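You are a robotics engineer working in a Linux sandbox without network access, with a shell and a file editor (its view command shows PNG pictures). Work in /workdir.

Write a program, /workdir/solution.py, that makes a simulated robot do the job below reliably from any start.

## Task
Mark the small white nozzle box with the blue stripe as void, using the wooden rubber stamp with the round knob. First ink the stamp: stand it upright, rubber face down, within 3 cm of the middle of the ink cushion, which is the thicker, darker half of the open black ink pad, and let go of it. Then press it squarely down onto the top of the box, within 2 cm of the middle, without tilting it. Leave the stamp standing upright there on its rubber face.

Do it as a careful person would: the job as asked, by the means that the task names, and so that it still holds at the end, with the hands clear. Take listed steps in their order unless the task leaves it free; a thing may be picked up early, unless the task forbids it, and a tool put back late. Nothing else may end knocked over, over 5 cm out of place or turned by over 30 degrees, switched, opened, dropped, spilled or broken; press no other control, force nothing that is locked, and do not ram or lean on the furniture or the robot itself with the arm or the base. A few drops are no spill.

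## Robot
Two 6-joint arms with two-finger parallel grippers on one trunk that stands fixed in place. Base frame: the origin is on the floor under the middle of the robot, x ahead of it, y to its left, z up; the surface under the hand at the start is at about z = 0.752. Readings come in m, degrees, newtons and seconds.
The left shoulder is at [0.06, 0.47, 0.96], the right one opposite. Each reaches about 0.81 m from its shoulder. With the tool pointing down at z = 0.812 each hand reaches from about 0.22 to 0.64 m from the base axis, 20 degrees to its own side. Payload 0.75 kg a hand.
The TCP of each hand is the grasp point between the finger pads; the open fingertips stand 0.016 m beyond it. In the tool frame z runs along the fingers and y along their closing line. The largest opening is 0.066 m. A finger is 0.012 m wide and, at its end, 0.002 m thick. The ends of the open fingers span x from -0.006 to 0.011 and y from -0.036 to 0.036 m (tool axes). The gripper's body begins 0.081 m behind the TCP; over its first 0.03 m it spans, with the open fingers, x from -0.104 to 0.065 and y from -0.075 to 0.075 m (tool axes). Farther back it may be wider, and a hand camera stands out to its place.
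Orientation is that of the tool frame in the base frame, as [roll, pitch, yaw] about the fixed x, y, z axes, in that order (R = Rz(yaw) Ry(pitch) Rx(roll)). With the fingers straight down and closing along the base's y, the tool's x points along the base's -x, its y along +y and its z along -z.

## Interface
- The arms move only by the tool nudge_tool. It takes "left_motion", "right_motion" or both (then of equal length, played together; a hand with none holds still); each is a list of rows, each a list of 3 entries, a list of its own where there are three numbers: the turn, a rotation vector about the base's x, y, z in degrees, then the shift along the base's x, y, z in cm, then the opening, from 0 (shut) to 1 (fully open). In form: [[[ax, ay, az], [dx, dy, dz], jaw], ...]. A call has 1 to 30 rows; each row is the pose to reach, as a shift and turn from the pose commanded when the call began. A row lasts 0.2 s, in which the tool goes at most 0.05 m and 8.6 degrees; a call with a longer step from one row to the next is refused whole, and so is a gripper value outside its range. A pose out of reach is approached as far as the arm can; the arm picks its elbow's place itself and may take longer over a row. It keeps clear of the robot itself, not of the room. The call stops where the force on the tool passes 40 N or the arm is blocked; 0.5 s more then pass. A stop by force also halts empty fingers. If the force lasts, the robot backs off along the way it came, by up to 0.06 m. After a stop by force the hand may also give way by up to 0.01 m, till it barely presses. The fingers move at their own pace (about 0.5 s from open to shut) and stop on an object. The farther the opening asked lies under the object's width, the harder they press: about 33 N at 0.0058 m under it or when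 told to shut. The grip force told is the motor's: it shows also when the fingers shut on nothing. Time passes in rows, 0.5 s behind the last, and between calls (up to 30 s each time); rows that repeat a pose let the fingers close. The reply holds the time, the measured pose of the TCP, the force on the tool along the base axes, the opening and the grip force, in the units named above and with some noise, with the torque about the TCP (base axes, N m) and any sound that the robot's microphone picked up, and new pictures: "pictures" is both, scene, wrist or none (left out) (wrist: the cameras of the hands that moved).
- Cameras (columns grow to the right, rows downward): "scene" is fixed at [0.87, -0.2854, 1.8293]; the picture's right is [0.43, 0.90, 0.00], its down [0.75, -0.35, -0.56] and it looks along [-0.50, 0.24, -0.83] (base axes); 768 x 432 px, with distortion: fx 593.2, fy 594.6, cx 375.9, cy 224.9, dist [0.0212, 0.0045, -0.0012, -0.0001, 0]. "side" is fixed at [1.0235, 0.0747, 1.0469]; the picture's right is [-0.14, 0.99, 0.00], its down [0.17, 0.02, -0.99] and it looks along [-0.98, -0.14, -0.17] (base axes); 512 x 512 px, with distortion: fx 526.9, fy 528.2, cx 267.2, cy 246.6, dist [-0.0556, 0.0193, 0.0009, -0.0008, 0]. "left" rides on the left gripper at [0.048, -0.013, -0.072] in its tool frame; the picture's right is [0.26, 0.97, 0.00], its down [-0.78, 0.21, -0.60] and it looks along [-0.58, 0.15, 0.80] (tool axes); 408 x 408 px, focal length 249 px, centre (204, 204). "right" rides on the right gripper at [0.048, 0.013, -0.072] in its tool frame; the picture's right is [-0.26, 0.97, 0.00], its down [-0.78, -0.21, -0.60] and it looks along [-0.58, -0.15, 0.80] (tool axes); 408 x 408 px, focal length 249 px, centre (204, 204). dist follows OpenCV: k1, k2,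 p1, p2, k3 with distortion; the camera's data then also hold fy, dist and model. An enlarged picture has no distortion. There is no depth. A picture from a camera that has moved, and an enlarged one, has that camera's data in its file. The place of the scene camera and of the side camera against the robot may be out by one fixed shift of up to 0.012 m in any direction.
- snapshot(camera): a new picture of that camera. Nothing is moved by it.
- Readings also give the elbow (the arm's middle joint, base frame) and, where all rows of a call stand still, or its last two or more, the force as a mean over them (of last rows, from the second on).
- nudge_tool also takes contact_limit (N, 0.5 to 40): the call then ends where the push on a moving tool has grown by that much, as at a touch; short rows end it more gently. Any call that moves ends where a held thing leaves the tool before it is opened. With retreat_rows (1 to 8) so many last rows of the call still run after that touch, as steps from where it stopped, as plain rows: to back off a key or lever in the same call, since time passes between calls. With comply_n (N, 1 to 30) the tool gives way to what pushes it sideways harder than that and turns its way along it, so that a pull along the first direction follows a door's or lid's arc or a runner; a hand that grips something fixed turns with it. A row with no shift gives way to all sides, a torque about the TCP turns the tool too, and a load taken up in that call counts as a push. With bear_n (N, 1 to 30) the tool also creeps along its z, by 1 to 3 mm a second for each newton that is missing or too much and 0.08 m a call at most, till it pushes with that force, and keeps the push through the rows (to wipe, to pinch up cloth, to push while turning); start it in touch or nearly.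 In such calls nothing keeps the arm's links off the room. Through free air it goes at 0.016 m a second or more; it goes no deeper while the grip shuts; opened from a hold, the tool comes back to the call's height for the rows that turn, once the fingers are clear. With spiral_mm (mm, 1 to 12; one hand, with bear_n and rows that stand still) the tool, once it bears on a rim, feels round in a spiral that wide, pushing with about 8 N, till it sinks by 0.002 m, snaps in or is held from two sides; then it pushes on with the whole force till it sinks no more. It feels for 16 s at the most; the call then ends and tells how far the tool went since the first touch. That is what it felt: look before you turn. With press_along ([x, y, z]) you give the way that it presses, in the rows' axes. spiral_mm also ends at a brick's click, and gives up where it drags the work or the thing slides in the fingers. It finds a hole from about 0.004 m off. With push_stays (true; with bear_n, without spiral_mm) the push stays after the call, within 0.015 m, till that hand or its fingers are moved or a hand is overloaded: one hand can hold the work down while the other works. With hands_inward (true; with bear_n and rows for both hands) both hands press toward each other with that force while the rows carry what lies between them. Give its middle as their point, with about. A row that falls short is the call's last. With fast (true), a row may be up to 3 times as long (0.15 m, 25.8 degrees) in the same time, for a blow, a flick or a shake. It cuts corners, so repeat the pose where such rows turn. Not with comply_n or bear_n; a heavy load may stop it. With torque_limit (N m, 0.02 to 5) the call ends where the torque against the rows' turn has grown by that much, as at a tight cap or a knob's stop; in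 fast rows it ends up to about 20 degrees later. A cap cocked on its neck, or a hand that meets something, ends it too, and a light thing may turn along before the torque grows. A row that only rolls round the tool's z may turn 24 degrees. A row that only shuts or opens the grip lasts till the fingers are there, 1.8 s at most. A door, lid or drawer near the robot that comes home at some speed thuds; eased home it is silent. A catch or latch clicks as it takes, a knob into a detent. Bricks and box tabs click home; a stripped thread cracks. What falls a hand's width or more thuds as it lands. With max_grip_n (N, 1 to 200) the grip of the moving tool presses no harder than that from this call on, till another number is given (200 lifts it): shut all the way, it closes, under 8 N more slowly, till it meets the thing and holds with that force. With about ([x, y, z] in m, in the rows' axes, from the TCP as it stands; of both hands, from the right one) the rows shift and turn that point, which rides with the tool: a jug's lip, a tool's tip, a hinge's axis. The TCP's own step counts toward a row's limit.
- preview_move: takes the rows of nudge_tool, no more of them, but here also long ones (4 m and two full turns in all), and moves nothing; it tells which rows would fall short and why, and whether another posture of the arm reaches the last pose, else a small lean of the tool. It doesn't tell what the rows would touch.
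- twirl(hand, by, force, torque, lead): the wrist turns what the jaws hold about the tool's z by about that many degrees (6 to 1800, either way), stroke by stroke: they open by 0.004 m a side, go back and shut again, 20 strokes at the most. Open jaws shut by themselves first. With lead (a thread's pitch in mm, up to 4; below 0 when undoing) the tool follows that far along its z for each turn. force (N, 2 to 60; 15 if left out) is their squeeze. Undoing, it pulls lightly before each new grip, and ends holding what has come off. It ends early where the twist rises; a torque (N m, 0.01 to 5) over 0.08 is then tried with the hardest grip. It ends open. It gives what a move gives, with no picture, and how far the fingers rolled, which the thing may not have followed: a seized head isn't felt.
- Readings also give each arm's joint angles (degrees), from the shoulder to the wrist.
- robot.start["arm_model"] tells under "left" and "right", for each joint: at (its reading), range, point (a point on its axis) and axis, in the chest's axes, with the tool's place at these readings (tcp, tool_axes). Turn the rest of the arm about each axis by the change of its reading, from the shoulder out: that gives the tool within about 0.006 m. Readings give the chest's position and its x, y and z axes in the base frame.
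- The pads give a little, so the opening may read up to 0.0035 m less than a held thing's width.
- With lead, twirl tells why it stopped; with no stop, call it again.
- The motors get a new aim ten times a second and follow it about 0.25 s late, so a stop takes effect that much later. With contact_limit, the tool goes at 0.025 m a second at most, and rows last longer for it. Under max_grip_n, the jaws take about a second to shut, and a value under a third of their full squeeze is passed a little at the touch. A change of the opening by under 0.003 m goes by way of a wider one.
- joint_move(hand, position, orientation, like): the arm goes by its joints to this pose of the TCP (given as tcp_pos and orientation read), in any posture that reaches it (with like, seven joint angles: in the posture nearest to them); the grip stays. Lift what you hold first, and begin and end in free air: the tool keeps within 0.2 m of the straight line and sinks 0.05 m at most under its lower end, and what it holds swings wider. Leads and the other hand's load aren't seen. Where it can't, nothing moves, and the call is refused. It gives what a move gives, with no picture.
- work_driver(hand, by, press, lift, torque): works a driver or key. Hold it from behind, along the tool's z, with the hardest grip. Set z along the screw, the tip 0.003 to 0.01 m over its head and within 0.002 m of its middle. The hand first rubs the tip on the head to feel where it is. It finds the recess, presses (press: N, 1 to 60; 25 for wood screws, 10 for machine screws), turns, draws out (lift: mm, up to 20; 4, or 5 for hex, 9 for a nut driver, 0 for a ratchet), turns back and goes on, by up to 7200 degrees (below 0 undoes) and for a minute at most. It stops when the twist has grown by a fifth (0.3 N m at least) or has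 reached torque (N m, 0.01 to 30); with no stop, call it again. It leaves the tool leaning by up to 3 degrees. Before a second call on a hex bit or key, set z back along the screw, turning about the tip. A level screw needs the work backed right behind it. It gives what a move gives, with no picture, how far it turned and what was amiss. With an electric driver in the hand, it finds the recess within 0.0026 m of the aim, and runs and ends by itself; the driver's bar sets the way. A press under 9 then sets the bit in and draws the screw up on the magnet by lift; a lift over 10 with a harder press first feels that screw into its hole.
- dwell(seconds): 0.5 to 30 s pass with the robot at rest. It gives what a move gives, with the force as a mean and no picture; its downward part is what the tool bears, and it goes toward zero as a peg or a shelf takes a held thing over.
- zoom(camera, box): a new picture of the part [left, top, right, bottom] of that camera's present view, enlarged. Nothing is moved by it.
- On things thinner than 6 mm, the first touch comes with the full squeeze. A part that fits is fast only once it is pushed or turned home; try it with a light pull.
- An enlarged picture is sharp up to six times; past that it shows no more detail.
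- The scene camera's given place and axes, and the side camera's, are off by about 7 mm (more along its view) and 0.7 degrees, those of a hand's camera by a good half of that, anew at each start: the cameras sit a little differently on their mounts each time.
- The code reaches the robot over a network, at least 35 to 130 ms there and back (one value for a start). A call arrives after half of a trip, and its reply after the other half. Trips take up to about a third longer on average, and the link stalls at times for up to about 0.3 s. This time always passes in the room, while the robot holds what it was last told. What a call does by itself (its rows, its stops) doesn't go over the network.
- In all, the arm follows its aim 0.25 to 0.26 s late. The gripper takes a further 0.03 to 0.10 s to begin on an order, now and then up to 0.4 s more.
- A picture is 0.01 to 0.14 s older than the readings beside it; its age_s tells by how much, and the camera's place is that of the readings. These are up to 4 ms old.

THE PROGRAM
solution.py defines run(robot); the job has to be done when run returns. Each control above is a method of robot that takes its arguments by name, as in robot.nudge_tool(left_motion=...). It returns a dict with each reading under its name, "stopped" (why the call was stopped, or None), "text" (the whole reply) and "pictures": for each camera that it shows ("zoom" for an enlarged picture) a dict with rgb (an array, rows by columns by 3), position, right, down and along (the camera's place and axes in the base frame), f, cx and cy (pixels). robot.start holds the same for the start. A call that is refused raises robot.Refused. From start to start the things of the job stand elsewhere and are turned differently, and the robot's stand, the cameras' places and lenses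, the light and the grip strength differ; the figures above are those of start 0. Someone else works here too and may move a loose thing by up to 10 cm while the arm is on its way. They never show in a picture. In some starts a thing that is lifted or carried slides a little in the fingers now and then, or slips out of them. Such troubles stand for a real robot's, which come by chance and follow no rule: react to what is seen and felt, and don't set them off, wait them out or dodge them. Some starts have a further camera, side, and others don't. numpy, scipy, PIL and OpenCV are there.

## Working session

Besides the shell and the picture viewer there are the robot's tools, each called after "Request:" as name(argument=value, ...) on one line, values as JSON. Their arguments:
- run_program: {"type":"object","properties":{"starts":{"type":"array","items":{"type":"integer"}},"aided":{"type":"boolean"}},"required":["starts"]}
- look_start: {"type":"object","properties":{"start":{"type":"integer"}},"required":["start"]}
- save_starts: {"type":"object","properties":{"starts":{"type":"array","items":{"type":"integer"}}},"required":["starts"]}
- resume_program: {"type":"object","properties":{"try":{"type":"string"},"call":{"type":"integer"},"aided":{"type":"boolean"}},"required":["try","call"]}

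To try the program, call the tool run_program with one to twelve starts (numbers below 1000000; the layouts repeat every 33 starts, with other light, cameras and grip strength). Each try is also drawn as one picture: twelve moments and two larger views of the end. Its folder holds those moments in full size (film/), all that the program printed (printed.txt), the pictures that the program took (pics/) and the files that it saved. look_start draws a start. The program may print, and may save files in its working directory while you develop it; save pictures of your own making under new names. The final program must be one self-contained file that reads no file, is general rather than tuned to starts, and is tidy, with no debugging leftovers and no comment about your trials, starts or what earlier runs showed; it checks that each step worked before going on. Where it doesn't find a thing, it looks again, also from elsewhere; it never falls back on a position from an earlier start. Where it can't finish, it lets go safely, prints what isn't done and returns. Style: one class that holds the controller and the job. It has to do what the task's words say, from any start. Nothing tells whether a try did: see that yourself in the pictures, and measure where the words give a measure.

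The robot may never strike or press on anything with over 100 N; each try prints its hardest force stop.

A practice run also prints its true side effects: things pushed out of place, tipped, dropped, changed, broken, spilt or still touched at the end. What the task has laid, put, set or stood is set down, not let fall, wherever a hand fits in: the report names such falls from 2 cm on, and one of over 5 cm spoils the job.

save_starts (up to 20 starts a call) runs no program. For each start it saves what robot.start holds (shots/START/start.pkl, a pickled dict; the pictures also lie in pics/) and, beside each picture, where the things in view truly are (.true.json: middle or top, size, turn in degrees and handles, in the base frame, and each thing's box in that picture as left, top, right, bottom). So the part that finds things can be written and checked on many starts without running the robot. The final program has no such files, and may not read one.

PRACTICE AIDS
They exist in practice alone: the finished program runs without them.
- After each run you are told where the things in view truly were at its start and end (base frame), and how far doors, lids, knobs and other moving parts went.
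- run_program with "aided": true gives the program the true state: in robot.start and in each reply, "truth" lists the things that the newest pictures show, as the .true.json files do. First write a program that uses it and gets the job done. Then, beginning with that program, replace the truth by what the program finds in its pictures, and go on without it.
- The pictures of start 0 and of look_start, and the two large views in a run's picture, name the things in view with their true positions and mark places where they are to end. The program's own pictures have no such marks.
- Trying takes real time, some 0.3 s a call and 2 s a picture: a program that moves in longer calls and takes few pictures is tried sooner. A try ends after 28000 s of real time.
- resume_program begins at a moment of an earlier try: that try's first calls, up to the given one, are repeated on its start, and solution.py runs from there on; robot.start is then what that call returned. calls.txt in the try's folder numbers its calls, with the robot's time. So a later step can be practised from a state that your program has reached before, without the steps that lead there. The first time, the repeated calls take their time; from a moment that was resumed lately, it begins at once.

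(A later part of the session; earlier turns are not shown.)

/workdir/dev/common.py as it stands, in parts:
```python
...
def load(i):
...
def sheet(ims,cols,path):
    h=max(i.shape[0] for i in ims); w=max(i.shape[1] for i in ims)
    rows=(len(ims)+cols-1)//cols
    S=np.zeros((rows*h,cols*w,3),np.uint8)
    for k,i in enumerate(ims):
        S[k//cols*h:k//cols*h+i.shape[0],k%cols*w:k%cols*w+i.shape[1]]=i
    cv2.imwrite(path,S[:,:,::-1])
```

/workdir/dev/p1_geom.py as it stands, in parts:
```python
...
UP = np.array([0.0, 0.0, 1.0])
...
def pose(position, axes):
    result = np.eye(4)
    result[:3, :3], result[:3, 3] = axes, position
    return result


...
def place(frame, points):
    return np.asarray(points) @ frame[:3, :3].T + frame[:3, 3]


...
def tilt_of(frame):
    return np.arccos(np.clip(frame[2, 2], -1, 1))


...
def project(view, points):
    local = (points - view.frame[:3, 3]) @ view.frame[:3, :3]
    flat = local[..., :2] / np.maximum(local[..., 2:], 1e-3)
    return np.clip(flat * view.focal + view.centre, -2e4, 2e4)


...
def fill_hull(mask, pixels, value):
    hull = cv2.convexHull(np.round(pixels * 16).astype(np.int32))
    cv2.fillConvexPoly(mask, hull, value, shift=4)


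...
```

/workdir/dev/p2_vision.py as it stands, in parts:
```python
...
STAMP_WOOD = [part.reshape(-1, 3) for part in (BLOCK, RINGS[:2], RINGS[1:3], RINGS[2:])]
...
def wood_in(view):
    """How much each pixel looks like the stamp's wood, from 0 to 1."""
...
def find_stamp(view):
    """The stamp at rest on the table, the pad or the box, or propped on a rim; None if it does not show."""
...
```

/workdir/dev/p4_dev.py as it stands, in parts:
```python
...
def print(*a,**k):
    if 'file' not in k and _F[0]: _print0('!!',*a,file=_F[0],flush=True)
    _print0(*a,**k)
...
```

```bash
cd /workdir && sed -n 1,400p dev/p3_job.py
```

```text
from p2_vision import *  # DEV


# ---------------------------------------------------------------- arms

PARKED = {hand: tool_pose([0.30, 0.42 * side, 1.05], -0.7 * side, 0) for hand, side in SIDE.items()}
EMPTY_HEIGHT = 0.96
CARRY_HEIGHT = 0.915
EASY_LEAN = np.radians(38)
FINGER_ENDS = corners(((-0.008, 0.012), (-0.038, 0.038), (0.016,)))
BODY_POINTS = np.vstack([lattice([-0.104, -0.02, 0.065], [-0.075, 0, 0.075], [-0.081, -0.14]).reshape(-1, 3),
                         [0.068, 0, -0.062]])


def wrist_of(hand, tool):
    """The wrist's place as seen from the shoulder, and its bearing."""
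    wrist = tool[:3, 3] - HAND_LENGTH * tool[:3, 2] - SHOULDER[hand]
    return wrist, np.arctan2(wrist[1], wrist[0])


def has_room(tool, margin, box):
    """Whether the hand keeps over the table and clears it, the robot's base and the box (if known)."""
    body = place(tool, BODY_POINTS)
    x, y, z = np.vstack([body, place(tool, FINGER_ENDS)]).T
    on_base = (x < BASE_PLATE[0][1] + 0.008 * margin) & (z < BASE_PLATE[2][1] + 0.015)
    floor = PAD.top if box is None else np.where(norm(body[:, :2] - box[:2, 3], axis=1) < 0.095, BOX.top, PAD.top)
    return not on_base.any() and np.abs(y).max() < 0.63 and np.all(body[:, 2] > floor + 0.005)


def strain(hand, tool, margin=0.0, box=None):
    """How awkward a pose is; infinite where the arm cannot take it or has no room.

    A margin of 1 leaves room for the corrections that follow a plan.
    """
    wrist, bearing = wrist_of(hand, tool)
    reach = norm(wrist)
    if not 0.2 < reach < 0.596 - 0.024 * margin or SIDE[hand] * wrist[1] > 0.12:
        return np.inf
    slope = np.arccos(wrist[2] / reach)
    upper_arm = slope - np.arccos((UPPER_ARM ** 2 + reach ** 2 - FOREARM ** 2) / (2 * UPPER_ARM * reach))
    forearm = slope + np.arccos((FOREARM ** 2 + reach ** 2 - UPPER_ARM ** 2) / (2 * FOREARM * reach))
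    axes = turn([0, -forearm, 0]) @ turn(-bearing * UP) @ tool[:3, :3]
    roll, spin = np.degrees([np.arctan2(axes[1, 2], axes[0, 2]), np.arctan2(axes[2, 1], -axes[2, 0])])
    bend = np.degrees(tilt_of(axes))
    slack = min(2 * (80 - np.degrees(upper_arm)), 85 - abs(roll), bend - 8, 123 - bend, 160 - abs(spin))
    if slack < 10 * margin or not has_room(tool, margin, box):
        return np.inf
    return 250 * max(0, reach - 0.53) + abs(roll) / 10 + (spin / 50) ** 2


def glide(hand, start, goal, step):
    """Poses from start to goal: the wrist goes straight, the hand turns the way its joints allow."""
    def heading(tool):
        bearing = wrist_of(hand, tool)[1]
        return bearing + wrap(yaw_of(tool) - bearing)

    first, last = heading(start), heading(goal)
    rest = turn(-first * UP) @ start[:3, :3]
    tip = turn_vector(turn(-last * UP) @ goal[:3, :3] @ rest.T)
    way = goal[:3, 3] - start[:3, 3]
    count = int(1.5 * max(norm(way) / step, (abs(last - first) + norm(tip)) / 0.13)) + 1
    poses = []
    for even in np.linspace(0, 1, count + 1):
        share = even / 2 + (1 - np.cos(np.pi * even)) / 4
        axes = turn((first + share * (last - first)) * UP) @ turn(share * tip) @ rest
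        swing = axes[:, 2] - (1 - share) * start[:3, 2] - share * goal[:3, 2]
        poses.append(pose(start[:3, 3] + share * way + HAND_LENGTH * swing * [1, 1, 0], axes))
    return poses


def at_height(tool, z):
    return shifted(tool, (z - tool[2, 3]) * UP)


def lean_of(tool):
    return np.pi - tilt_of(tool)


def spun(frame, angle):
    """A pose turned about the vertical through its own origin."""
    return turned(frame, angle * UP, frame[:3, 3])


def best_placing(hand, held, spot, margin=0.0, box=None):
    """The cost of the easiest way to set the held stamp on a spot, and by how much to spin it there."""
    best = (np.inf, None)
    for skew in np.radians(np.arange(-30, 31, 10) if lies(spot) else np.arange(-180, 180, 10)):
        tool = spun(spot, skew) @ inv(held)
        cost = strain(hand, tool, margin, box) + 20 * np.sin(skew) ** 2 + 30 * lean_of(tool) ** 2
        if cost < best[0] and strain(hand, at_height(tool, CARRY_HEIGHT), margin / 2) < np.inf:
            best = (cost, skew)
    return best


def grasps_of(stamp):
    """Hand poses at the knob. A lying stamp is pinched across its handle, and nearer the fingertips."""
    if lies(stamp):
        headings = np.arctan2(stamp[1, 2], stamp[0, 2]) + np.array([0, np.pi])
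        leans, knob_in_hand = np.arange(-40, 46, 5), [0.003, 0.0, 0.005]
    else:
        headings = np.radians(np.arange(-180, 180, 10))
        leans, knob_in_hand = [0, 10, 18, 25, 31, 37, 43, 49, 55], [0.003, 0.0, -0.003]
    for lean, heading in product(np.radians(leans), headings):
        tool = tool_pose(place(stamp, KNOB), heading, lean)
        yield shifted(tool, -tool[:3, :3] @ knob_in_hand)


def best_grasp(stamp, spot, box=None):
    """The hand and its pose at the knob that take the stamp to a spot most easily; None if none does."""
    best, best_cost = None, np.inf
    for tool, hand in product(grasps_of(stamp), SIDE):
        cost = 30 * lean_of(tool) ** 2 + strain(hand, tool, 0.8, box)
        if cost < best_cost and strain(hand, at_height(tool, CARRY_HEIGHT)) < np.inf:
            cost += best_placing(hand, inv(tool) @ stamp, spot, 1.0, box)[0]
            if cost < best_cost:
                best, best_cost = SimpleNamespace(hand=hand, tool=tool, lean=lean_of(tool)), cost
    return best


# ---------------------------------------------------------------- the job

STEPS = (PAD, BOX)
ROUNDS = 10
MIDDLE = np.array([0.33, 0.0, TABLE_Z])
SEARCH_POINTS = lattice([0.30, 0.52], [0.0, -0.2, -0.4, 0.18, 0.34], [TABLE_Z]).reshape(-1, 3)
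AROUND = np.vstack([np.zeros(3), 0.07 * CIRCLE[::6]])


class StampJob:
    """Inks the stamp and presses it onto the box. A step that goes wrong raises RuntimeError."""

    def __init__(self, robot):
        self.robot = robot
        self.readings = robot.start
        self.to_do = list(STEPS)
        self.jaw = dict.fromkeys(SIDE, 1.0)
        self.hand = None          # the hand at work; the other one is parked
        self.held = None          # the stamp's pose in that hand's axes while it holds it
        self.origin = None        # where the held stamp was taken from
        self.last_seen = {}       # poses by name
        self.hard_to_see = set()  # names of things that were not made out past the held stamp
        self.hole = None          # one hole of the table, which anchors the common frame
        self.mount = {hand: [-0.04 * np.sum((MOUNT_SHIFTS / 0.0035) ** 2, 1)] for hand in SIDE}
        self.errors = {hand: [] for hand in SIDE}
        self.error = {hand: np.eye(4) for hand in SIDE}
        self.views = {hand: self.wrist_view(hand) for hand in SIDE}

    # ------------------------------------------------------------ readings and pictures

    def read_tool(self, hand):
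        axes = Rotation.from_euler("xyz", self.readings[f"{hand}_orientation"], degrees=True)
        return pose(self.readings[f"{hand}_tcp_pos"], axes.as_matrix())

    def tool(self, hand):
        """The hand's true pose: its reading, corrected by the error last seen."""
        read, error = self.read_tool(hand), self.error[hand]
        return pose(read[:3, 3] + error[:3, 3], error[:3, :3] @ read[:3, :3])

    def opening(self, hand):
        return self.readings[f"{hand}_gripper_width"]

    def hide_robot(self, view, hands):
        if view.frame[0, 3] < BASE_PLATE[0][1]:
            hide(view, [corners(BASE_PLATE)])
        for hand in hands:
            elbow = np.array(self.readings[f"{hand}_elbow"])
            hide(view, arm_solids(hand, elbow, self.read_tool(hand), self.opening(hand)))

    def wrist_view(self, hand):
        """The hand's newest picture in the common frame; it also tells the error of the hand's reading."""
        view, read = make_view(self.readings["pictures"][hand]), self.read_tool(hand)
        if self.opening(hand) > FULL_OPENING - 0.002 and len(self.mount[hand]) < 5:
            self.mount[hand].append(mount_evidence(view, read))
        view.frame = shifted(view.frame, view.frame[:3, :3] @ MOUNT_SHIFTS[sum(self.mount[hand]).argmax()])
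        view.mount = inv(read) @ view.frame
        hide_own_fingers(view, read, self.opening(hand))
        self.hide_robot(view, set(SIDE) - {hand})

        # The error changes with the arm's posture, so begin from that of the nearest one seen.
        joints = np.array(self.readings[f"{hand}_joint angles"])
        known = self.errors[hand]
        gap, self.error[hand] = min(((norm(posture - joints), error) for posture, error in reversed(known)),
                                    key=lambda pair: pair[0], default=(np.inf, np.eye(4)))
        view.frame = self.tool(hand) @ view.mount
        view.grid = fit_grid(view, np.radians(6 if known else 9), least=18 if gap < 20 else 8)
        if view.grid:
            self.hole = view.grid.hole if self.hole is None else self.hole
            shift = np.append(wrap(self.hole - view.grid.hole, HOLE_PITCH), view.grid.rise)
            view.frame = shifted(turned(view.frame, view.grid.turn, view.frame[:3, 3]), shift)
            true = view.frame @ inv(view.mount)
            self.error[hand] = pose(true[:3, 3] - read[:3, 3], true[:3, :3] @ read[:3, :3].T)
            known.append((joints, self.error[hand]))
        return view

    def scene_view(self):
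        """The work area as the fixed camera sees it, good to a few centimetres."""
        whole = make_view(self.robot.start["pictures"]["scene"])
        pixels = project(whole, corners((*WORK_AREA.T, (TABLE_Z, TABLE_Z + 0.1))))
        box = np.clip([pixels.min(0), pixels.max(0)], 0, whole.clear.shape[::-1]).astype(int)
        view = make_view(self.robot.zoom(camera="scene", box=box.ravel().tolist())["pictures"]["zoom"])
        self.hide_robot(view, SIDE)
        return view

    def look(self):
        """A picture from the working hand. A held stamp is measured in it and then masked."""
        self.stay(1, pictures="wrist")
        view = self.views[self.hand] = self.wrist_view(self.hand)
        if self.held is not None:
            self.measure_hold(view)
            hide_stamp(view, self.tool(self.hand) @ self.held)
        return view

    def measure_hold(self, view):
        """Follow the stamp if it has slid or swung between the pads."""
        tool, doubt = self.tool(self.hand), [0.004, 0.0005, 0.004, 0.08, 0.08, 0.08]
        for swing in (0, -0.4, 0.4):
            guess = turned(self.held, [0, swing, 0], place(self.held, KNOB))
            fit = fit_stamp(view, tool @ guess, doubt, tool[:3, :3])
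            if fit.overlap > 0.7:
                held = inv(tool) @ fit.pose
                if norm(held[:3, 3] - self.held[:3, 3]) > 0.003 or angle_between(held, self.held) > 0.05:
                    self.held = held
                return

    # ------------------------------------------------------------ motion

    def send(self, rows, **options):
        self.readings = self.robot.nudge_tool(**{f"{self.hand}_motion": rows}, **options)
        if self.held is not None and self.opening(self.hand) < 0.01:
            self.held, self.to_do = None, list(STEPS)
            self.last_seen["stamp"] = at_height(self.tool(self.hand), TABLE_Z)
            raise RuntimeError("the stamp left the fingers")
        if self.readings["stopped"]:
            raise RuntimeError(f"the {self.hand} hand was {self.readings['stopped']}")

    def stay(self, count, **options):
        self.send([[[0, 0, 0], [0, 0, 0], self.jaw[self.hand]]] * count, **options)

    def grip(self, jaw):
        if jaw != self.jaw[self.hand]:
            self.jaw[self.hand] = jaw
            self.stay(3)

    def move(self, goal, tolerance=np.inf):
        """Go to a true pose; as the joints lag and stick, go again while it is missed by over `tolerance`."""
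        error = self.error[self.hand]
        aim = pose(goal[:3, 3] - error[:3, 3], error[:3, :3].T @ goal[:3, :3])
        for _ in range(4):
            path = glide(self.hand, self.read_tool(self.hand), aim, 0.035 if self.held is None else 0.022)
            for first in range(0, len(path) - 1, 28):
                start, *poses = path[first:first + 29]
                rows = [[np.degrees(turn_vector(tool[:3, :3] @ start[:3, :3].T)).tolist(),
                         (100 * (tool[:3, 3] - start[:3, 3])).tolist(), self.jaw[self.hand]] for tool in poses]
                self.send(rows + rows[-1:] * 2)
            if self.miss(goal) < tolerance:
                return

    def miss(self, goal):
        """How far the hand is from a pose; a turn counts by what it moves the stamp's face."""
        tool = self.tool(self.hand)
        return max(norm(tool[:3, 3] - goal[:3, 3]), 0.08 * angle_between(tool, goal))

    def rise(self):
        """Go straight up to where the hand and its load clear everything on the table."""
        tool, height = self.tool(self.hand), EMPTY_HEIGHT if self.held is None else CARRY_HEIGHT
        if tool[2, 3] < height - 0.02:
            self.move(at_height(tool, height), 0.015)

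    def use(self, hand):
        """Make a hand (or none) the working one, parking the one that worked before."""
        if self.hand not in (None, hand):
            self.rise()
            self.move(PARKED[self.hand])
        self.hand = hand

    # ------------------------------------------------------------ finding things

    def face(self, point):
        """Bring the working hand to where its camera sees a point well, if it can. A held stamp stays upright."""
        view = self.views[self.hand]
        blank = SimpleNamespace(**{**vars(view), "frame": view.mount, "clear": np.ones_like(view.clear)})
        hide_own_fingers(blank, np.eye(4), self.opening(self.hand))
        bearing = np.arctan2(*(point - SHOULDER[self.hand])[1::-1])
        if self.held is None:
            height = EMPTY_HEIGHT
            stances = [tool_pose(np.zeros(3), bearing, lean) for lean in np.radians([-10, 0, 10, 20, 30])]
        else:
            hide_stamp(blank, self.held)
            height, upright = CARRY_HEIGHT, inv(self.held)
            stances = [spun(upright, bearing - yaw_of(upright) + aside) for aside in np.radians(range(-60, 61, 20))]
        room = cv2.distanceTransform(np.pad(blank.clear, 1), cv2.DIST_L2, 3)[1:-1, 1:-1]
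        span = np.arange(-0.3, 0.301, 0.02)
        places = lattice(point[0] + span, point[1] + span, [height])[:, :, 0]
        options = []
        for stance in stances:
            local = (point - places) @ stance[:3, :3]
            free = sample(room, project(blank, local)) / view.focal * depth_of(blank, local)
            worth = np.minimum(free, 0.085) - 0.3 * norm(local - view.mount[:3, 3], axis=-1)
            fit = (free > 0.01) & in_work_area(places, margin=0.03)
            options += [(value, pose(position, stance[:3, :3])) for value, position in zip(worth[fit], places[fit])]
        for _, goal in sorted(options, key=lambda option: -option[0]):
            if strain(self.hand, goal, 0.8) < 16:
                self.rise()
                self.move(goal, 0.02)
                return True
        return False

    def seek(self, name, find):
        """Find a thing with an empty hand's camera; returns its pose and the view that showed it.

        It is sought where it was, then where the fixed camera shows it, then all over the table.
        `find(view, middle, half)` gives a sighting or None.
        """
        def places():
            if name in self.last_seen:
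                yield self.last_seen[name][:3, 3]
            self.use(None)
            hint = find(self.scene_view(), WORK_AREA.mean(0), np.ptp(WORK_AREA, axis=0) / 2)
            if hint:
                yield hint.pose[:3, 3]
            yield from SEARCH_POINTS

        for point in places():
            for _ in range(3):
                self.use("left" if point[1] > 0.05 else "right")
                if not self.face(point):
                    break
                view = self.look()
                sighting = find(view, point[:2], 0.15)
                if sighting and sighting.sure:
                    self.last_seen[name] = sighting.pose
                    return sighting.pose, view
                if not sighting or norm(sighting.pose[:2, 3] - point[:2]) < 0.015:
                    break
                point = sighting.pose[:3, 3]
        raise RuntimeError(f"the {name} was not found")

    def seek_flat(self, thing):
        def find(view, middle, half):
            sighting = find_flat(thing, view, middle, half)
            expected = norm(sighting.pose[:2, 3] - middle) < 0.02
            sighting.sure = sighting.merit > (4.5 if expected else 7.5) and sighting.shown > 0.7
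            return sighting if sighting.merit > 3 and in_work_area(sighting.pose[:3, 3]) else None

        return self.seek(thing.name, find)[0]

    def seek_stamp(self):
        def find(view, *_):
            sighting = find_stamp(view)
            if sighting:
                sighting.sure = sighting.overlap > 0.72 and sighting.shown > 0.85
            return sighting

        return self.seek("stamp", find)

    def free_spots(self):
        """Bare places in the middle of the table: where a hole and its eight neighbours all show."""
        cells = set()
        for hand in SIDE:
            self.use(hand)
            if self.face(MIDDLE) and self.look().grid:
                steps = (table_holes(self.views[hand])[:, :2] - self.hole) / HOLE_PITCH
                cells |= {tuple(np.round(step)) for step in steps if norm(wrap(step, 1)) < 0.12}
        bare = [self.hole + HOLE_PITCH * np.array([i, j]) for i, j in cells
                if cells >= set(product((i - 1, i, i + 1), (j - 1, j, j + 1)))]
        bare.sort(key=lambda point: norm(point - MIDDLE[:2]))
        return [level_pose(*point, TABLE_Z, 0) for point in bare[:8]]

    def glance(self, thing, spot):
        """Look past the held stamp: the thing at its spot, unless it shows clearly better elsewhere."""
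        view = self.look()
        here = find_flat(thing, view, spot[:2, 3], 0.012, yaw_of(spot) + np.radians([-5, 0, 5]))
        best = find_flat(thing, view, spot[:2, 3], 0.13)
        seen = best if best.merit > max(5, here.merit + 3) else here
        seen.moved = seen is best
        return seen

    def find_again(self, thing, spot):
        """Where a thing is now, seen with the stamp in hand from one side after another."""
        for aside in AROUND:
            if self.face(spot[:3, 3] + aside):
                seen = self.glance(thing, spot)
                if seen.merit > (7.5 if seen.moved else 4.5) and seen.shown > 0.5:
                    self.last_seen[thing.name] = seen.pose
                    return seen.pose
        self.hard_to_see.add(thing.name)
        raise RuntimeError(f"the {thing.name} was not seen past the stamp")

    # ------------------------------------------------------------ handling the stamp

    def plan(self, stamp, spot):
        return best_grasp(stamp, spot, self.last_seen.get(BOX.name))

    def pick(self, grasp, stamp):
        """Come down on the knob in stages, aiming anew at each, shut the fingers on it and lift it."""
        def goal(distance):
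            return shifted(grasp.tool, place(stamp, KNOB) - knob - distance * grasp.tool[:3, 2])

        knob = place(stamp, KNOB)
        self.use(grasp.hand)
```

```bash
cd /workdir && sed -n 394,580p dev/p3_job.py; cat dev/p4_dev.py dev/p5_fault.py; cat dev/sv.py dev/sm.py; ls runs | tail -20
```

```text
    def pick(self, grasp, stamp):
        """Come down on the knob in stages, aiming anew at each, shut the fingers on it and lift it."""
        def goal(distance):
            return shifted(grasp.tool, place(stamp, KNOB) - knob - distance * grasp.tool[:3, 2])

        knob = place(stamp, KNOB)
        self.use(grasp.hand)
        self.rise()
        self.move(at_height(goal(0.10), EMPTY_HEIGHT))
        for distance, tolerance in ((0.10, 0.02), (0.04, 0.006), (0.0, 0.003)):
            for _ in range(4):
                self.move(goal(distance), tolerance)
                view = self.look()
                fit = fit_stamp(view, stamp, [0.02, 0.02, 0.006, 0.03, 0.03, 0.2])
                if fit.overlap < 0.7:
                    fit = find_stamp(view)
                if fit is None or apart(fit.pose, stamp) > 0.025 or abs(tilt_of(fit.pose) - tilt_of(stamp)) > 0.3:
                    raise RuntimeError("the stamp is no longer where it was")
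                stamp = fit.pose
                if self.miss(goal(distance)) < 1.2 * tolerance:
                    break
            if self.miss(goal(distance)) > tolerance + 0.008:
                raise RuntimeError("the hand does not get to the knob")
        self.grip(0.0)
        if not 0.018 < self.opening(self.hand) < 0.036:
            raise RuntimeError("the fingers did not shut on the knob")
        held = inv(self.tool(self.hand)) @ stamp
        self.held, self.origin = shifted(held, place(held, KNOB) * [0, -1, 0]), stamp
        self.look()
        self.rise()

    def hover(self, spot, thing=None, wary=False):
        """Lower the stamp to just over a spot; if that is on a thing, keep aiming at the thing.

        Returns the spot as last seen, or None if the hand is wary and the thing seems to have gone.
        """
        def goal(gap):
            return shifted(aim @ inv(self.held), spot[:3, 3] - aim[:3, 3] + gap * UP)

        _, skew = best_placing(self.hand, self.held, spot, box=self.last_seen.get(BOX.name))
        if skew is None:
            raise RuntimeError("the place is out of reach with this hold")
        aim = spun(spot, skew)
        self.rise()
        self.move(at_height(goal(0), CARRY_HEIGHT), 0.015)
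        for gap, tolerance in ((0.035, 0.008), (0.012, 0.003)):
            for _ in range(4):
                self.move(goal(gap), tolerance)
                if thing is None:
                    self.look()
                else:
                    seen = self.glance(thing, spot)
                    if wary and (seen.moved or seen.merit < -1.5):
                        return None
                    if seen.merit > 5 and not seen.moved:
                        spot = seen.pose
                if self.miss(goal(gap)) < 1.3 * tolerance:
                    break
        return spot

    def press(self, force):
        """Bear straight down on the stamp; returns its pose."""
        self.stay(15, bear_n=force, press_along=[0, 0, -1])
        self.look()
        self.last_seen["stamp"] = self.tool(self.hand) @ self.held
        return self.last_seen["stamp"]

    def let_go(self):
        """Open the fingers and draw them off the knob."""
        self.held = None
        self.grip(1.0)
        tool = self.tool(self.hand)
        if tool[2, 3] < CARRY_HEIGHT - 0.02:
            self.move(shifted(tool, -0.07 * tool[:3, 2]), 0.02)
        self.rise()

    def set_down(self, spot):
        self.hover(spot)
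        self.press(5)
        self.let_go()

    # ------------------------------------------------------------ the steps

    def stand_up(self, stamp):
        """Stand a fallen stamp on a bare place or, if no hand can, lay it there with its knob toward the robot."""
        self.to_do = list(STEPS)
        self.seek_flat(BOX)
        spots = self.free_spots()
        lying = spun(stamp, np.pi - np.arctan2(stamp[1, 2], stamp[0, 2]))
        bulk = np.append(place(lying, 0.035 * UP)[:2], place(lying, np.vstack(STAMP_WOOD))[:, 2].min())
        for spot in spots + [shifted(lying, spot[:3, 3] - bulk) for spot in spots]:
            grasp = self.plan(stamp, spot)
            if grasp:
                self.pick(grasp, stamp)
                self.set_down(spot)
                return
        raise RuntimeError("no hand can right the fallen stamp")

    def relay(self, stamp, target, lean):
        """Stand the stamp on a bare place halfway, if that lets the hands lean less; tells whether it did."""
        for spot in self.free_spots():
            there, onward = self.plan(stamp, spot), self.plan(spot, target)
            if there and onward and max(there.lean, onward.lean) < lean - 0.15:
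                self.pick(there, stamp)
                self.set_down(spot)
                return True
        return False

    def stamp_on(self, thing, spot):
        """Press the held stamp onto a thing, following that if it is moved, let go, and check the outcome."""
        for wary in (True, True, False):
            if thing.name not in self.hard_to_see:
                spot = self.find_again(thing, spot)
            reached = self.hover(spot, thing, wary)
            if reached is not None:
                break
        if abs(self.press(thing.push)[2, 3] - thing.top) > 0.018:
            raise RuntimeError(f"the stamp did not come to rest on the {thing.name}")
        self.let_go()

        stamp, view = self.seek_stamp()
        hide_stamp(view, stamp)
        seen = find_flat(thing, view, stamp[:2, 3], 0.12)
        spot = seen.pose if seen.merit > 6 else reached
        if apart(stamp, spot) > thing.tolerance or tilt_of(stamp) > 0.15 or abs(stamp[2, 3] - thing.top) > 0.01:
            raise RuntimeError(f"the stamp does not stand on the middle of the {thing.name}")
        self.to_do.remove(thing)

    def empty_hand(self):
        """After a setback, put a held stamp back where it came from and draw the hand clear."""
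        if self.held is not None:
            self.set_down(self.origin)
        elif self.hand:
            self.let_go()

    def advance(self):
        """Handle the stamp once, in the way that the job needs next."""
        self.empty_hand()
        thing = self.to_do[0]
        spot = self.seek_flat(thing)
        stamp, _ = self.seek_stamp()
        if lies(stamp):
            self.stand_up(stamp)
            return
        grasp = self.plan(stamp, spot)
        # An inked stamp would mark the table, so it is stood there only if there is no other way.
        awkward = grasp is None or (thing is PAD and grasp.lean > EASY_LEAN)
        if awkward and self.relay(stamp, spot, grasp.lean if grasp else np.inf):
            return
        if grasp is None:
            raise RuntimeError(f"the hands cannot bring the stamp to the {thing.name}")
        self.pick(grasp, stamp)
        self.stamp_on(thing, spot)

    def lower_here(self):
        """Set the stamp down right under the hand."""
        for _ in range(3):
            self.press(5)
        self.let_go()

    def attempt(self, step, *arguments):
        try:
            step(*arguments)
        except (RuntimeError, self.robot.Refused) as trouble:
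            print(f"Setback: {trouble}")

    def run(self):
        for hand in (*SIDE, None):
            self.attempt(self.use, hand)
        for _ in range(ROUNDS):
            if self.to_do:
                self.attempt(self.advance)
        self.attempt(self.empty_hand)
        if self.held is not None:
            self.attempt(self.lower_here)
        self.attempt(self.use, None)
        for thing in self.to_do:
            print(f"Not done: the stamp has not been pressed onto the {thing.name}.")


def run(robot):
    StampJob(robot).run()
from p3_job import *  # DEV
import pickle as _pk, time as _tm, traceback as _tb
_LOG=[]; _F=[None]; _T={}; _N=[0]
def _say(*a): print(*a,file=_F[0],flush=True)
def _r(x,k=1000): return str(np.round(np.asarray(x,float)*k).astype(int).tolist()).replace(', ',',')
def _p(P): return f"{_r(P[:3,3])} y{np.degrees(yaw_of(P)):.0f} t{np.degrees(tilt_of(P)):.1f}"
def _tr(r):
    for t in r.get('truth',[]): _T['cushion' if 'top' in t and t['name']=='ink pad' else t['name']]=t
def _ts(n):
    t=_T.get(n)
    return '' if not t else f" TRUE {_r(t.get('top') or t['centre'])} y{t['yaw']} t{t.get('tilt')}"
class _Bot:
    def __init__(s,r): s._r=r; s.start=r.start; s.Refused=r.Refused; _tr(r.start)
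    def __getattr__(s,n):
        def f(**k):
            r=getattr(s._r,n)(**k); _N[0]+=1; _tr(r); h='left' if 'left_motion' in k else 'right'
            if n=='nudge_tool':
                rows=k[h+'_motion']; extra=[l for l in r['text'].split('\n') if not l.startswith(('left','right','time','chest','pictures','truth','stops so','stopped'))]
                _say(f"  #{_N[0]} t{r['time_s']} {h[0]} n{len(rows)} d{_r(rows[-1][1],10)} -> {_r(r[h+'_tcp_pos'])} F{_r(r[h+'_ft_force'],1)} w{r[h+'_gripper_width']*1000:.1f}",r['stopped'] or '',extra or '',{a:b for a,b in k.items() if 'motion' not in a and a!='pictures'} or '')
            else: _say(f"  #{_N[0]} {n} {k}")
            return r
        return f
def _wrapf(name,fmt):
    f=globals()[name]
    def g(*a,**k):
        t=_tm.process_time(); r=f(*a,**k); m=fmt(r,*a)
        if m: _say('   ',name,m,f"({_tm.process_time()-t:.1f}s)")
        return r
    globals()[name]=g
_IN=[0]
def _fs(r,*a): return None if _IN[0] else f"{_p(r.pose)} ov{r.overlap:.2f} sh{r.shown:.2f}"+_ts('rubber stamp')
_find0=find_stamp
def find_stamp(*a):
    _IN[0]=1; r=_find0(*a); _IN[0]=0; return r
_wrapf('fit_stamp',_fs); _wrapf('find_stamp',lambda r,*a:_fs(r) if r else 'None')
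_wrapf('find_flat',lambda r,th,v,m,h,*a:f"{th.name[-3:]} h{np.max(h):.2f} {_p(r.pose)} m{r.merit:.1f} sh{r.shown:.2f}"+_ts('cushion' if th is PAD else 'nozzle box'))
_wrapf('best_grasp',lambda r,*a:'None' if not r else f"{r.hand} head{np.degrees(yaw_of(r.tool)):.0f} lean{np.degrees(r.lean):.0f} to {_p(a[1])}")
def _wrapm(name):
    f=getattr(StampJob,name)
    def g(s,*a,**k):
        if name not in('wrist_view','scene_view'): _say(name.upper(),*[x.name for x in a if hasattr(x,'name')])
        r=f(s,*a,**k)
        if name in('wrist_view','scene_view'):
            h=a[0] if a else 'scene'; import copy; v=copy.copy(r); v.clear=r.clear.copy(); v.n=_N[0]; v.cam=h; v.T=dict(_T); v.held=s.held; v.tool=s.tool(h) if a else None; _LOG.append(v)
            if a: _say(f"    view{len(_LOG)-1} {h[0]} grid {r.grid.count if r.grid else None} err {_r(s.error[h][:3,3])} {_r(turn_vector(s.error[h][:3,:3]),57.3)}")
            else: _say(f"    view{len(_LOG)-1} scene {r.rgb.shape}")
        return r
    setattr(StampJob,name,g)
for _m in dir(StampJob):
    if _m in('wrist_view','scene_view','seek_flat','seek_stamp','pick','hover','press','let_go','stamp_on','advance','relay','find_again','free_spots','lower_here','stand_up','set_down'): _wrapm(_m)
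_print0=print
def print(*a,**k):
    if 'file' not in k and _F[0]: _print0('!!',*a,file=_F[0],flush=True)
    _print0(*a,**k)
_run0=run
def run(robot):
    _F[0]=open('trace.txt','w'); _LOG.clear(); _N[0]=0; _T.clear(); t=_tm.process_time()
    try: _run0(_Bot(robot))
    except Exception as e: _say(_tb.format_exc()); print('EXC',repr(e))
    finally: _pk.dump(_LOG,open('views.pkl','wb')); print('calls',_N[0],'views',len(_LOG),'cpu',round(_tm.process_time()-t))
# dev only: emulated troubles
_FAULTS=FAULTLIST
_run1=run
def run(robot):
    rs=np.random.RandomState(int(1e4*sum(abs(np.array(robot.start['left_tcp_pos']+robot.start['right_tcp_pos']))))%99991)
    kind=_FAULTS[rs.randint(len(_FAULTS))]; which=rs.randint(2); left=[1]; _print0('FAULT',kind,which)
    def off(P,lo=.03,hi=.1):
        a=rs.uniform(0,7); d=rs.uniform(lo,hi)*np.array([np.cos(a),np.sin(a),0]); Q=spun(shifted(P,d),rs.uniform(-.3,.3)); Q[0,3]=max(Q[0,3],.22); print('emulated stale by',_r(Q[:3,3]-P[:3,3])); return Q
    def due(s):
        if left[0] and 2-len(s.to_do)==which: left[0]=0; return True
    O={n:getattr(StampJob,n) for n in('send','stamp_on','pick','find_again')}
    def send(s,rows,**k):
        if kind in('drop','topple') and s.held is not None and np.hypot(*rows[-1][1][:2])>6 and len(rows)>6 and due(s):
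            if kind=='drop':
                i=rs.randint(2,len(rows)-3); rows=[[r[0],r[1],1.0 if i<=j<i+3 else 0.0] for j,r in enumerate(rows)]+[rows[-1]]*(2 if len(rows)<29 else 0)
            else:
                i=rs.randint(len(rows)//3,len(rows)//2+1); O['send'](s,rows[:i]); a=rs.uniform(0,7); v=35*np.array([np.cos(a),np.sin(a),0])
                R=[[(v*j/6).tolist(),[0,0,-j*.5],0.0] for j in range(1,7)]; rows=R+[R[-1]]*2+[[R[-1][0],R[-1][1],1.0]]*4+[[R[-1][0],[0,0,2],1.0],[R[-1][0],[0,0,5],1.0]]+[[R[-1][0],[0,0,5],0.0]]*4
        O['send'](s,rows,**k)
    def stamp_on(s,thing,spot):
        if kind=='moved' and due(s): spot=s.last_seen[thing.name]=off(spot)
        O['stamp_on'](s,thing,spot)
    def find_again(s,thing,spot):
        r=O['find_again'](s,thing,spot)
        if kind=='late' and due(s): r=s.last_seen[thing.name]=off(r,.02)
        return r
    def pick(s,grasp,stamp):
        if kind=='stale' and due(s):
            q=s.last_seen['stamp']=off(stamp,.015); g=s.plan(q,level_pose(.33,0,TABLE_Z,0)); grasp,stamp=(g,q) if g else (grasp,stamp)
        O['pick'](s,grasp,stamp)
    for n,f in dict(send=send,stamp_on=stamp_on,pick=pick,find_again=find_again).items(): setattr(StampJob,n,f)
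    try: _run1(robot)
    finally:
        for n in O: setattr(StampJob,n,O[n])
from common import *
import sys
from p2_vision import *
V=pickle.load(open(f'../runs/{sys.argv[1]}/views.pkl','rb')); ims=[]
for k in map(int,sys.argv[2].split(',')):
    v=V[k]; im=v.rgb.copy()
    cs,_=cv2.findContours(np.uint8(v.clear==0),cv2.RETR_LIST,cv2.CHAIN_APPROX_SIMPLE); cv2.drawContours(im,cs,-1,(255,0,0),1)
    cv2.putText(im,str(k),(5,15),0,0.5,(255,255,0),1); ims.append(im)
sheet(ims,int(sys.argv[3]) if len(sys.argv)>3 else 3,'s1.png')
import sys,glob,re,pickle,numpy as np
from p3_job import *
for d in sorted(glob.glob(f'/workdir/runs/{sys.argv[1]}_*')):
    T=open(d+'/trace.txt').read()
    print(d[14:],'stamp',re.findall(r'find_stamp (\[\S+\])',T)[:3],re.findall(r'best_grasp (\w+ head\S+ lean\d+)',T))
    V=pickle.load(open(d+'/views.pkl','rb')); o=[]; last=None
    for k,v in enumerate(V):
        if v.held is not None and last is not None and not np.allclose(v.held,last): o.append(f"v{k}:{norm(place(v.held,KNOB)-place(last,KNOB))*1000:.0f}mm/{np.degrees(angle_between(v.held,last)):.0f}d")
        last=v.held
    print('     hold changes',*o,' minov',min(re.findall(r'fit_stamp .* ov(\S+)',T),default=None),' min merit',min([float(x) for x in re.findall(r'h0.15 .* m(\S+)',T)],default=None),' low',[float(x) for x in re.findall(r'h0.01 .* m(\S+)',T)])
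009_start102
009_start103
009_start104
009_start105
010_start106
010_start107
010_start108
010_start109
010_start110
010_start111
010_start112
010_start136
011_start117
011_start139
011_start144
011_start169
012_start132
012_start133
012_start134
012_start135
```

```bash
cd /workdir && grep -n "STAND_UP" runs/012_start135/trace.txt; awk '/STAND_UP/{c++} c>=1' runs/012_start135/trace.txt | cut -c1-190 | grep -v "view" | sed -n 1,130p
```

```text
179:STAND_UP
278:STAND_UP
STAND_UP
SEEK_FLAT nozzle box
  #86 t230.1 r n15 d[-288,-77,-6] -> [234,-264,963] F[7,9,3] w66.1   
  #87 t230.8 r n1 d[0,0,0] -> [234,-264,963] F[8,8,3] w66.1   
    find_flat box h0.15 [291,-251,802] y5 t0.0 m16.7 sh1.00 TRUE [294,-246,777] y6.0 t0 (1.0s)
FREE_SPOTS
  #88 t235.0 r n10 d[69,-145,92] -> [301,-408,1056] F[-9,-1,-9] w66.1   
  #89 t239.8 l n21 d[10,-421,-92] -> [309,-1,962] F[-12,24,-7] w66.1   
  #90 t240.5 l n1 d[0,0,0] -> [309,-2,962] F[-11,21,-6] w66.1   
  #91 t246.4 l n21 d[-13,418,91] -> [299,413,1053] F[8,-2,-2] w66.1   
  #92 t251.2 r n21 d[11,420,-93] -> [314,12,960] F[-12,-26,-7] w66.1   
  #93 t251.9 r n1 d[0,0,0] -> [314,12,960] F[-11,-22,-5] w66.1   
    best_grasp None (0.1s)
    best_grasp None (0.0s)
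    best_grasp None (0.0s)
    best_grasp None (0.0s)
    best_grasp None (0.0s)
    best_grasp None (0.0s)
    best_grasp None (0.0s)
    best_grasp None (0.0s)
    best_grasp right head170 lean15 to [354,16,767] y-39 t89.6 (0.0s)
PICK
  #94 t259.5 r n28 d[209,-108,1] -> [518,-97,960] F[-20,-17,-5] w66.1   
  #95 t261.3 r n6 d[4,0,-92] -> [523,-95,870] F[6,6,4] w66.1   
  #96 t262.0 r n1 d[0,0,0] -> [523,-96,869] F[6,5,4] w66.1   
    fit_stamp [489,-104,769] y-177 t90.1 ov0.86 sh1.00 TRUE [532,-108,772] y-100.0 t89 (0.5s)
  #97 t264.5 r n5 d[15,-4,-55] -> [536,-102,813] F[-15,-13,3] w66.1   
  #98 t265.3 r n1 d[0,0,0] -> [537,-102,813] F[-10,-9,3] w66.1   
    fit_stamp [489,-105,770] y-162 t90.2 ov0.88 sh1.00 TRUE [532,-108,772] y-100.0 t89 (0.5s)
  #99 t267.6 r n4 d[11,0,-36] -> [545,-101,778] F[-19,-16,5] w66.1   
  #100 t268.3 r n1 d[0,0,0] -> [545,-101,778] F[-18,-15,5] w66.1   
    fit_stamp [490,-104,770] y126 t89.8 ov0.90 sh1.00 TRUE [533,-108,772] y-100.0 t89 (0.5s)
  #101 t270.4 r n3 d[0,0,0] -> [546,-101,777] F[-19,-16,5] w29.0   
  #102 t271.1 r n1 d[0,0,0] -> [546,-101,777] F[-18,-15,4] w29.0   
    fit_stamp [489,-104,770] y114 t88.9 ov0.90 sh0.74 TRUE [533,-107,772] y-99.0 t88 (0.5s)
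  #103 t274.7 r n12 d[0,0,141] -> [547,-102,892] F[-2,-2,-9] w29.0   
  #104 t276.0 r n4 d[-1,1,27] -> [549,-99,919] F[5,5,-7] w29.0   
SET_DOWN
HOVER
  #105 t281.7 r n30 d[-224,88,0] -> [350,-38,946] F[1,-1,1] w28.3   
  #106 t282.8 r n8 d[-22,30,0] -> [343,-34,944] F[-1,-4,1] w28.3   
  #107 t285.3 r n10 d[-40,52,-25] -> [302,18,899] F[-3,-6,-8] w27.5   
  #108 t286.7 r n4 d[0,1,19] -> [301,20,918] F[13,25,0] w27.5   
  #109 t289.2 r n10 d[2,-1,-109] -> [301,16,821] F[9,17,0] w27.2   
  #110 t290.4 r n3 d[2,3,-12] -> [304,19,818] F[-14,-25,0] w27.2   
  #111 t291.6 r n3 d[-1,0,-8] -> [303,18,810] F[-14,-24,1] w27.2   
  #112 t292.3 r n1 d[0,0,0] -> [303,18,810] F[-14,-23,1] w27.2   
    fit_stamp [359,18,805] y-55 t86.6 ov0.85 sh0.72 TRUE [323,15,811] y106.0 t80 (0.6s)
  #113 t294.6 r n4 d[-5,-1,-29] -> [298,16,772] F[10,16,-3] w27.2   
  #114 t295.7 r n3 d[0,1,9] -> [296,14,771] F[14,25,-7] w27.2   
  #115 t296.9 r n3 d[2,3,10] -> [297,16,777] F[1,2,-7] w27.2   
  #116 t298.1 r n3 d[1,1,4] -> [298,17,781] F[3,6,-8] w27.2   
  #117 t298.8 r n1 d[0,0,0] -> [298,17,781] F[3,7,-7] w27.2   
    fit_stamp [354,17,779] y-45 t88.8 ov0.86 sh0.72 TRUE [318,14,783] y105.0 t85 (0.5s)
PRESS
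  #118 t303.0 r n15 d[0,0,0] -> [303,26,766] F[4,6,12] w27.2   {'bear_n': 5, 'press_along': [0, 0, -1]}
  #119 t303.7 r n1 d[0,0,0] -> [303,26,766] F[4,5,12] w27.2   
    fit_stamp [359,26,769] y144 t92.3 ov0.86 sh0.72 TRUE [323,22,770] y106.0 t89 (0.6s)
LET_GO
  #120 t305.8 r n3 d[0,0,0] -> [302,30,768] F[8,17,10] w65.0   
  #121 t307.5 r n6 d[13,-1,69] -> [311,18,802] F[-1,-2,-8] w66.3   
  #122 t308.9 r n4 d[4,11,34] -> [316,29,837] F[-1,-1,-8] w66.3   
  #123 t310.7 r n8 d[0,0,121] -> [320,35,976] F[-4,-7,0] w66.3   
  #124 t311.9 r n3 d[-3,-6,-18] -> [315,28,938] F[18,30,4] w66.3   
  #125 t313.0 r n3 d[1,0,20] -> [316,29,955] F[-1,-1,-8] w66.3   
ADVANCE
LET_GO
SEEK_FLAT ink cushion
  #126 t316.0 r n12 d[130,-168,3] -> [446,-138,967] F[15,13,2] w66.3   
  #127 t316.8 r n1 d[0,0,0] -> [446,-138,967] F[15,13,1] w66.3   
    find_flat ion h0.15 [459,-176,766] y-35 t0.0 m27.4 sh1.00 TRUE [463,-172,766] y-35.0 tNone (0.8s)
SEEK_STAMP
  #128 t320.9 r n11 d[-123,153,-6] -> [323,10,976] F[-9,-18,-3] w66.3   
  #129 t321.7 r n1 d[0,0,0] -> [323,10,977] F[-9,-18,-3] w66.3   
    find_stamp [355,26,772] y-176 t108.5 ov0.72 sh1.00 TRUE [324,23,768] y105.0 t89 (2.9s)
  #130 t330.0 r n21 d[-22,-418,76] -> [304,-402,1055] F[11,4,4] w66.3   
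  #131 zoom {'camera': 'scene', 'box': [48, 18, 768, 432]}
    find_stamp [364,39,767] y-69 t89.7 ov0.84 sh1.00 TRUE [324,23,768] y105.0 t89 (3.1s)
  #132 t338.2 r n22 d[21,434,-92] -> [324,26,960] F[-11,-21,-6] w66.3   
  #133 t338.9 r n1 d[0,0,0] -> [324,26,960] F[-10,-20,-5] w66.3   
    find_stamp [354,27,772] y-174 t108.5 ov0.70 sh1.00 TRUE [324,23,768] y105.0 t89 (3.4s)
  #134 t344.2 r n3 d[-9,-7,2] -> [315,21,946] F[11,20,2] w66.3   
  #135 t344.9 r n1 d[0,0,0] -> [315,20,946] F[10,20,1] w66.3   
    find_stamp [357,30,765] y165 t90.1 ov0.81 sh1.00 TRUE [324,23,768] y105.0 t89 (3.4s)
STAND_UP
SEEK_FLAT nozzle box
  #136 t352.6 r n15 d[-83,-279,17] -> [231,-255,983] F[6,12,1] w66.3   
  #137 t353.8 r n3 d[1,-3,-20] -> [232,-260,968] F[-1,-1,7] w66.3   
  #138 t354.6 r n1 d[0,0,0] -> [232,-260,968] F[-2,-1,5] w66.3   
    find_flat box h0.15 [288,-251,802] y5 t0.0 m16.4 sh1.00 TRUE [294,-246,777] y6.0 t0 (0.9s)
FREE_SPOTS
  #139 t358.6 r n10 d[71,-148,87] -> [302,-407,1051] F[-9,-1,-8] w66.3   
  #140 t363.4 l n21 d[9,-418,-94] -> [305,-2,958] F[-10,19,-5] w66.1   
  #141 t364.2 l n1 d[0,0,0] -> [305,-2,958] F[-10,17,-2] w66.1   
  #142 t369.9 l n21 d[-9,418,95] -> [298,412,1054] F[12,-3,3] w66.1   
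  #143 t374.8 r n21 d[10,419,-87] -> [315,7,958] F[-12,-24,-7] w66.3   
  #144 t375.6 r n1 d[0,0,0] -> [315,7,958] F[-11,-22,-5] w66.3   
    best_grasp None (0.2s)
    best_grasp None (0.2s)
    best_grasp None (0.2s)
    best_grasp None (0.2s)
    best_grasp None (0.2s)
    best_grasp None (0.1s)
    best_grasp None (0.1s)
    best_grasp None (0.1s)
    best_grasp right head15 lean5 to [404,-84,768] y150 t90.1 (0.0s)
PICK
  #145 t381.1 r n13 d[-21,17,3] -> [294,27,943] F[5,13,-2] w66.3   
  #146 t382.9 r n6 d[0,-2,-72] -> [290,22,874] F[9,21,0] w66.3   
  #147 t383.6 r n1 d[0,0,0] -> [290,22,874] F[9,20,-1] w66.3   
    fit_stamp [358,30,765] y-165 t90.0 ov0.87 sh1.00 TRUE [324,23,768] y105.0 t89 (0.5s)
  #148 t386.3 r n5 d[8,5,-62] -> [299,29,832] F[0,2,5] w66.3   
  #149 t387.4 r n3 d[-1,-2,-20] -> [297,25,808] F[-9,-20,2] w66.3   
  #150 t388.2 r n1 d[0,0,0] -> [297,25,808] F[-8,-18,1] w66.3   
    fit_stamp [357,30,766] y-114 t89.7 ov0.87 sh1.00 TRUE [324,23,768] y105.0 t89 (0.5s)
  #151 t390.3 r n4 d[3,3,-36] -> [300,26,773] F[-8,-17,4] w66.3   
  #152 t391.1 r n1 d[0,0,0] -> [300,27,773] F[-8,-16,5] w66.3   
    fit_stamp [357,30,767] y-98 t89.5 ov0.86 sh1.00 TRUE [324,23,768] y105.0 t89 (0.4s)
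  #153 t393.2 r n3 d[0,0,0] -> [302,28,774] F[1,5,4] w29.6   
  #154 t394.0 r n1 d[0,0,0] -> [302,28,774] F[2,5,5] w29.6   
    fit_stamp [357,31,767] y-90 t89.2 ov0.88 sh0.76 TRUE [325,23,767] y106.0 t89 (0.6s)
  #155 t397.7 r n12 d[0,0,142] -> [302,27,891] F[4,9,2] w0.0 stopped in row 12 (right hand): the held thing left the tool; the commanded pose is now the measured one  
!! Setback: the stamp left the fingers
ADVANCE
LET_GO
  #156 t399.3 r n3 d[0,0,0] -> [302,27,891] F[4,7,2] w65.6   
  #157 t400.8 r n5 d[-5,1,70] -> [299,27,945] F[-1,-3,-8] w65.6   
SEEK_FLAT ink cushion
  #158 t403.8 r n12 d[140,-170,15] -> [438,-139,967] F[6,6,-4] w65.6   
  #159 t404.6 r n1 d[0,0,0] -> [438,-139,967] F[5,5,-4] w65.6   
```

```bash
cd /workdir && cat dev/common.py; grep -n "find_stamp\|!!\|view" runs/012_start132/trace.txt | cut -c1-170 | sed -n 14,50p
```

```text
import json,pickle,glob,numpy as np,cv2,os
def load(i):
    s=pickle.load(open(f'/workdir/shots/{i}/start.pkl','rb'))
    T={}
    for f in glob.glob(f'/workdir/shots/{i}/pics/*.true.json'):
        for t in json.load(open(f))['things']:
            n=t['name']
            if n=='ink pad' and 'top' in t: n='cushion'
            T.setdefault(n,t)
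    return s,T
def allshots():
    return sorted(int(os.path.basename(d)) for d in glob.glob('/workdir/shots/*'))
def sheet(ims,cols,path):
    h=max(i.shape[0] for i in ims); w=max(i.shape[1] for i in ims)
    rows=(len(ims)+cols-1)//cols
    S=np.zeros((rows*h,cols*w,3),np.uint8)
    for k,i in enumerate(ims):
        S[k//cols*h:k//cols*h+i.shape[0],k%cols*w:k%cols*w+i.shape[1]]=i
    cv2.imwrite(path,S[:,:,::-1])
56:    view11 l grid 32 err [-3,-7,0] [-6,2,3]
62:    view12 l grid 27 err [-3,-7,1] [-6,2,3]
69:    view13 l grid 22 err [-3,-7,1] [-6,2,3]
80:    view14 r grid 86 err [7,4,-3] [-2,-4,5]
81:    find_stamp [387,13,767] y115 t0.0 ov0.89 sh1.00 TRUE [382,12,805] y-65.0 t0 (1.4s)
88:    view15 scene (435, 768, 3)
92:    view16 r grid 92 err [8,2,-4] [-2,-2,6]
97:    view17 r grid 84 err [8,4,-3] [-2,-4,5]
98:    find_stamp [387,13,766] y115 t0.1 ov0.89 sh1.00 TRUE [382,12,805] y-65.0 t0 (0.9s)
104:    view18 r grid 84 err [6,6,-2] [-2,-4,6]
109:    view19 r grid 53 err [5,5,-2] [-2,-4,6]
116:    view20 r grid 31 err [5,6,-1] [-2,-4,7]
120:    view21 r grid 19 err [4,5,-1] [-2,-4,7]
127:!! Setback: the stamp left the fingers
134:    view22 r grid 84 err [7,5,-4] [-2,-4,5]
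139:    view23 r grid 107 err [10,1,-3] [-2,-3,6]
140:    find_stamp [266,-132,770] y167 t95.7 ov0.82 sh0.70 TRUE [221,-126,768] y84.0 t89 (4.0s)
143:    view24 r grid 93 err [10,3,-3] [-1,-3,6]
144:    find_stamp [264,-131,782] y171 t104.4 ov0.66 sh1.00 TRUE [221,-126,768] y84.0 t89 (3.7s)
147:    view25 scene (435, 768, 3)
148:    find_stamp None (4.2s)
151:    view26 r grid 83 err [9,4,-4] [-1,-3,5]
152:    find_stamp None (0.0s)
155:    view27 r grid 99 err [10,2,-3] [-2,-3,6]
156:    find_stamp [264,-128,756] y170 t90.5 ov0.67 sh1.00 TRUE [221,-126,768] y84.0 t89 (2.8s)
159:    view28 r grid 87 err [10,3,-3] [-1,-3,6]
160:    find_stamp [264,-131,782] y171 t104.6 ov0.67 sh1.00 TRUE [221,-126,768] y84.0 t89 (3.5s)
163:    view29 r grid 81 err [7,-1,-2] [-3,-1,6]
164:    find_stamp None (0.0s)
168:    view30 l grid 92 err [-6,-9,-3] [-5,1,3]
169:    find_stamp None (0.0s)
172:    view31 l grid 103 err [-1,-8,-5] [-5,-1,3]
173:    find_stamp None (3.6s)
177:    view32 r grid 92 err [7,6,-2] [-3,-4,5]
178:    find_stamp None (0.0s)
181:    view33 r grid 68 err [7,3,-3] [-3,-2,5]
182:    find_stamp None (0.0s)
```

```bash
cd /workdir/dev && cat > t_lie.py <<'E'
from common import *
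import sys
from p2_vision import *
ims=[]
for a in sys.argv[1:]:
    run,k=a.split(':'); v=pickle.load(open(f'../runs/{run}/views.pkl','rb'))[int(k)]
    f=find_stamp(v); w=wood_in(v); t=v.T.get('rubber stamp')
    print(a, None if not f else (np.round(f.pose[:3,3]*1000), round(np.degrees(tilt_of(f.pose))), round(float(f.overlap),2), round(float(f.shown),2)), t and (t['centre'],t['yaw'],t['tilt']))
    if not f: continue
    c=project(v,place(f.pose,0.04*UP)); z=4; h=50
    M=np.array([[z,0,z*(h-c[0])],[0,z,z*(h-c[1])]],np.float32)
    im=cv2.warpAffine(v.rgb,M,(2*h*z,2*h*z),flags=cv2.INTER_CUBIC); wi=np.dstack([cv2.warpAffine(w,M,(2*h*z,2*h*z))*255]*3).astype(np.uint8)
    m=np.zeros(im.shape[:2],np.uint8)
    for s in STAMP_WOOD: fill_hull(m,(project(v,place(f.pose,s))-c+h)*z,1)
    cs,_=cv2.findContours(m,cv2.RETR_LIST,cv2.CHAIN_APPROX_SIMPLE); cv2.drawContours(wi,cs,-1,(255,0,0),1)
    ims+=[im,wi]
sheet(ims,4,'s1.png')
E
OMP_NUM_THREADS=1 python3 t_lie.py 012_start132:23 012_start132:24 012_start132:27 012_start132:28; grep -B1 "find_stamp.*t108" ../runs/012_start135/trace.txt | grep view
```

```text
012_start132:23 (array([ 266., -132.,  770.]), 96, 0.82, 0.7) ([0.221, -0.126, 0.768], 84.0, 89)
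012_start132:24 (array([ 264., -131.,  782.]), 104, 0.66, 1.0) ([0.221, -0.126, 0.768], 84.0, 89)
012_start132:27 (array([ 264., -128.,  756.]), 91, 0.67, 1.0) ([0.221, -0.126, 0.768], 84.0, 89)
012_start132:28 (array([ 264., -131.,  782.]), 105, 0.67, 1.0) ([0.221, -0.126, 0.768], 84.0, 89)
    view43 r grid 70 err [-1,-12,-3] [-1,3,-1]
    view45 r grid 73 err [-1,-12,-3] [-1,3,-1]
```

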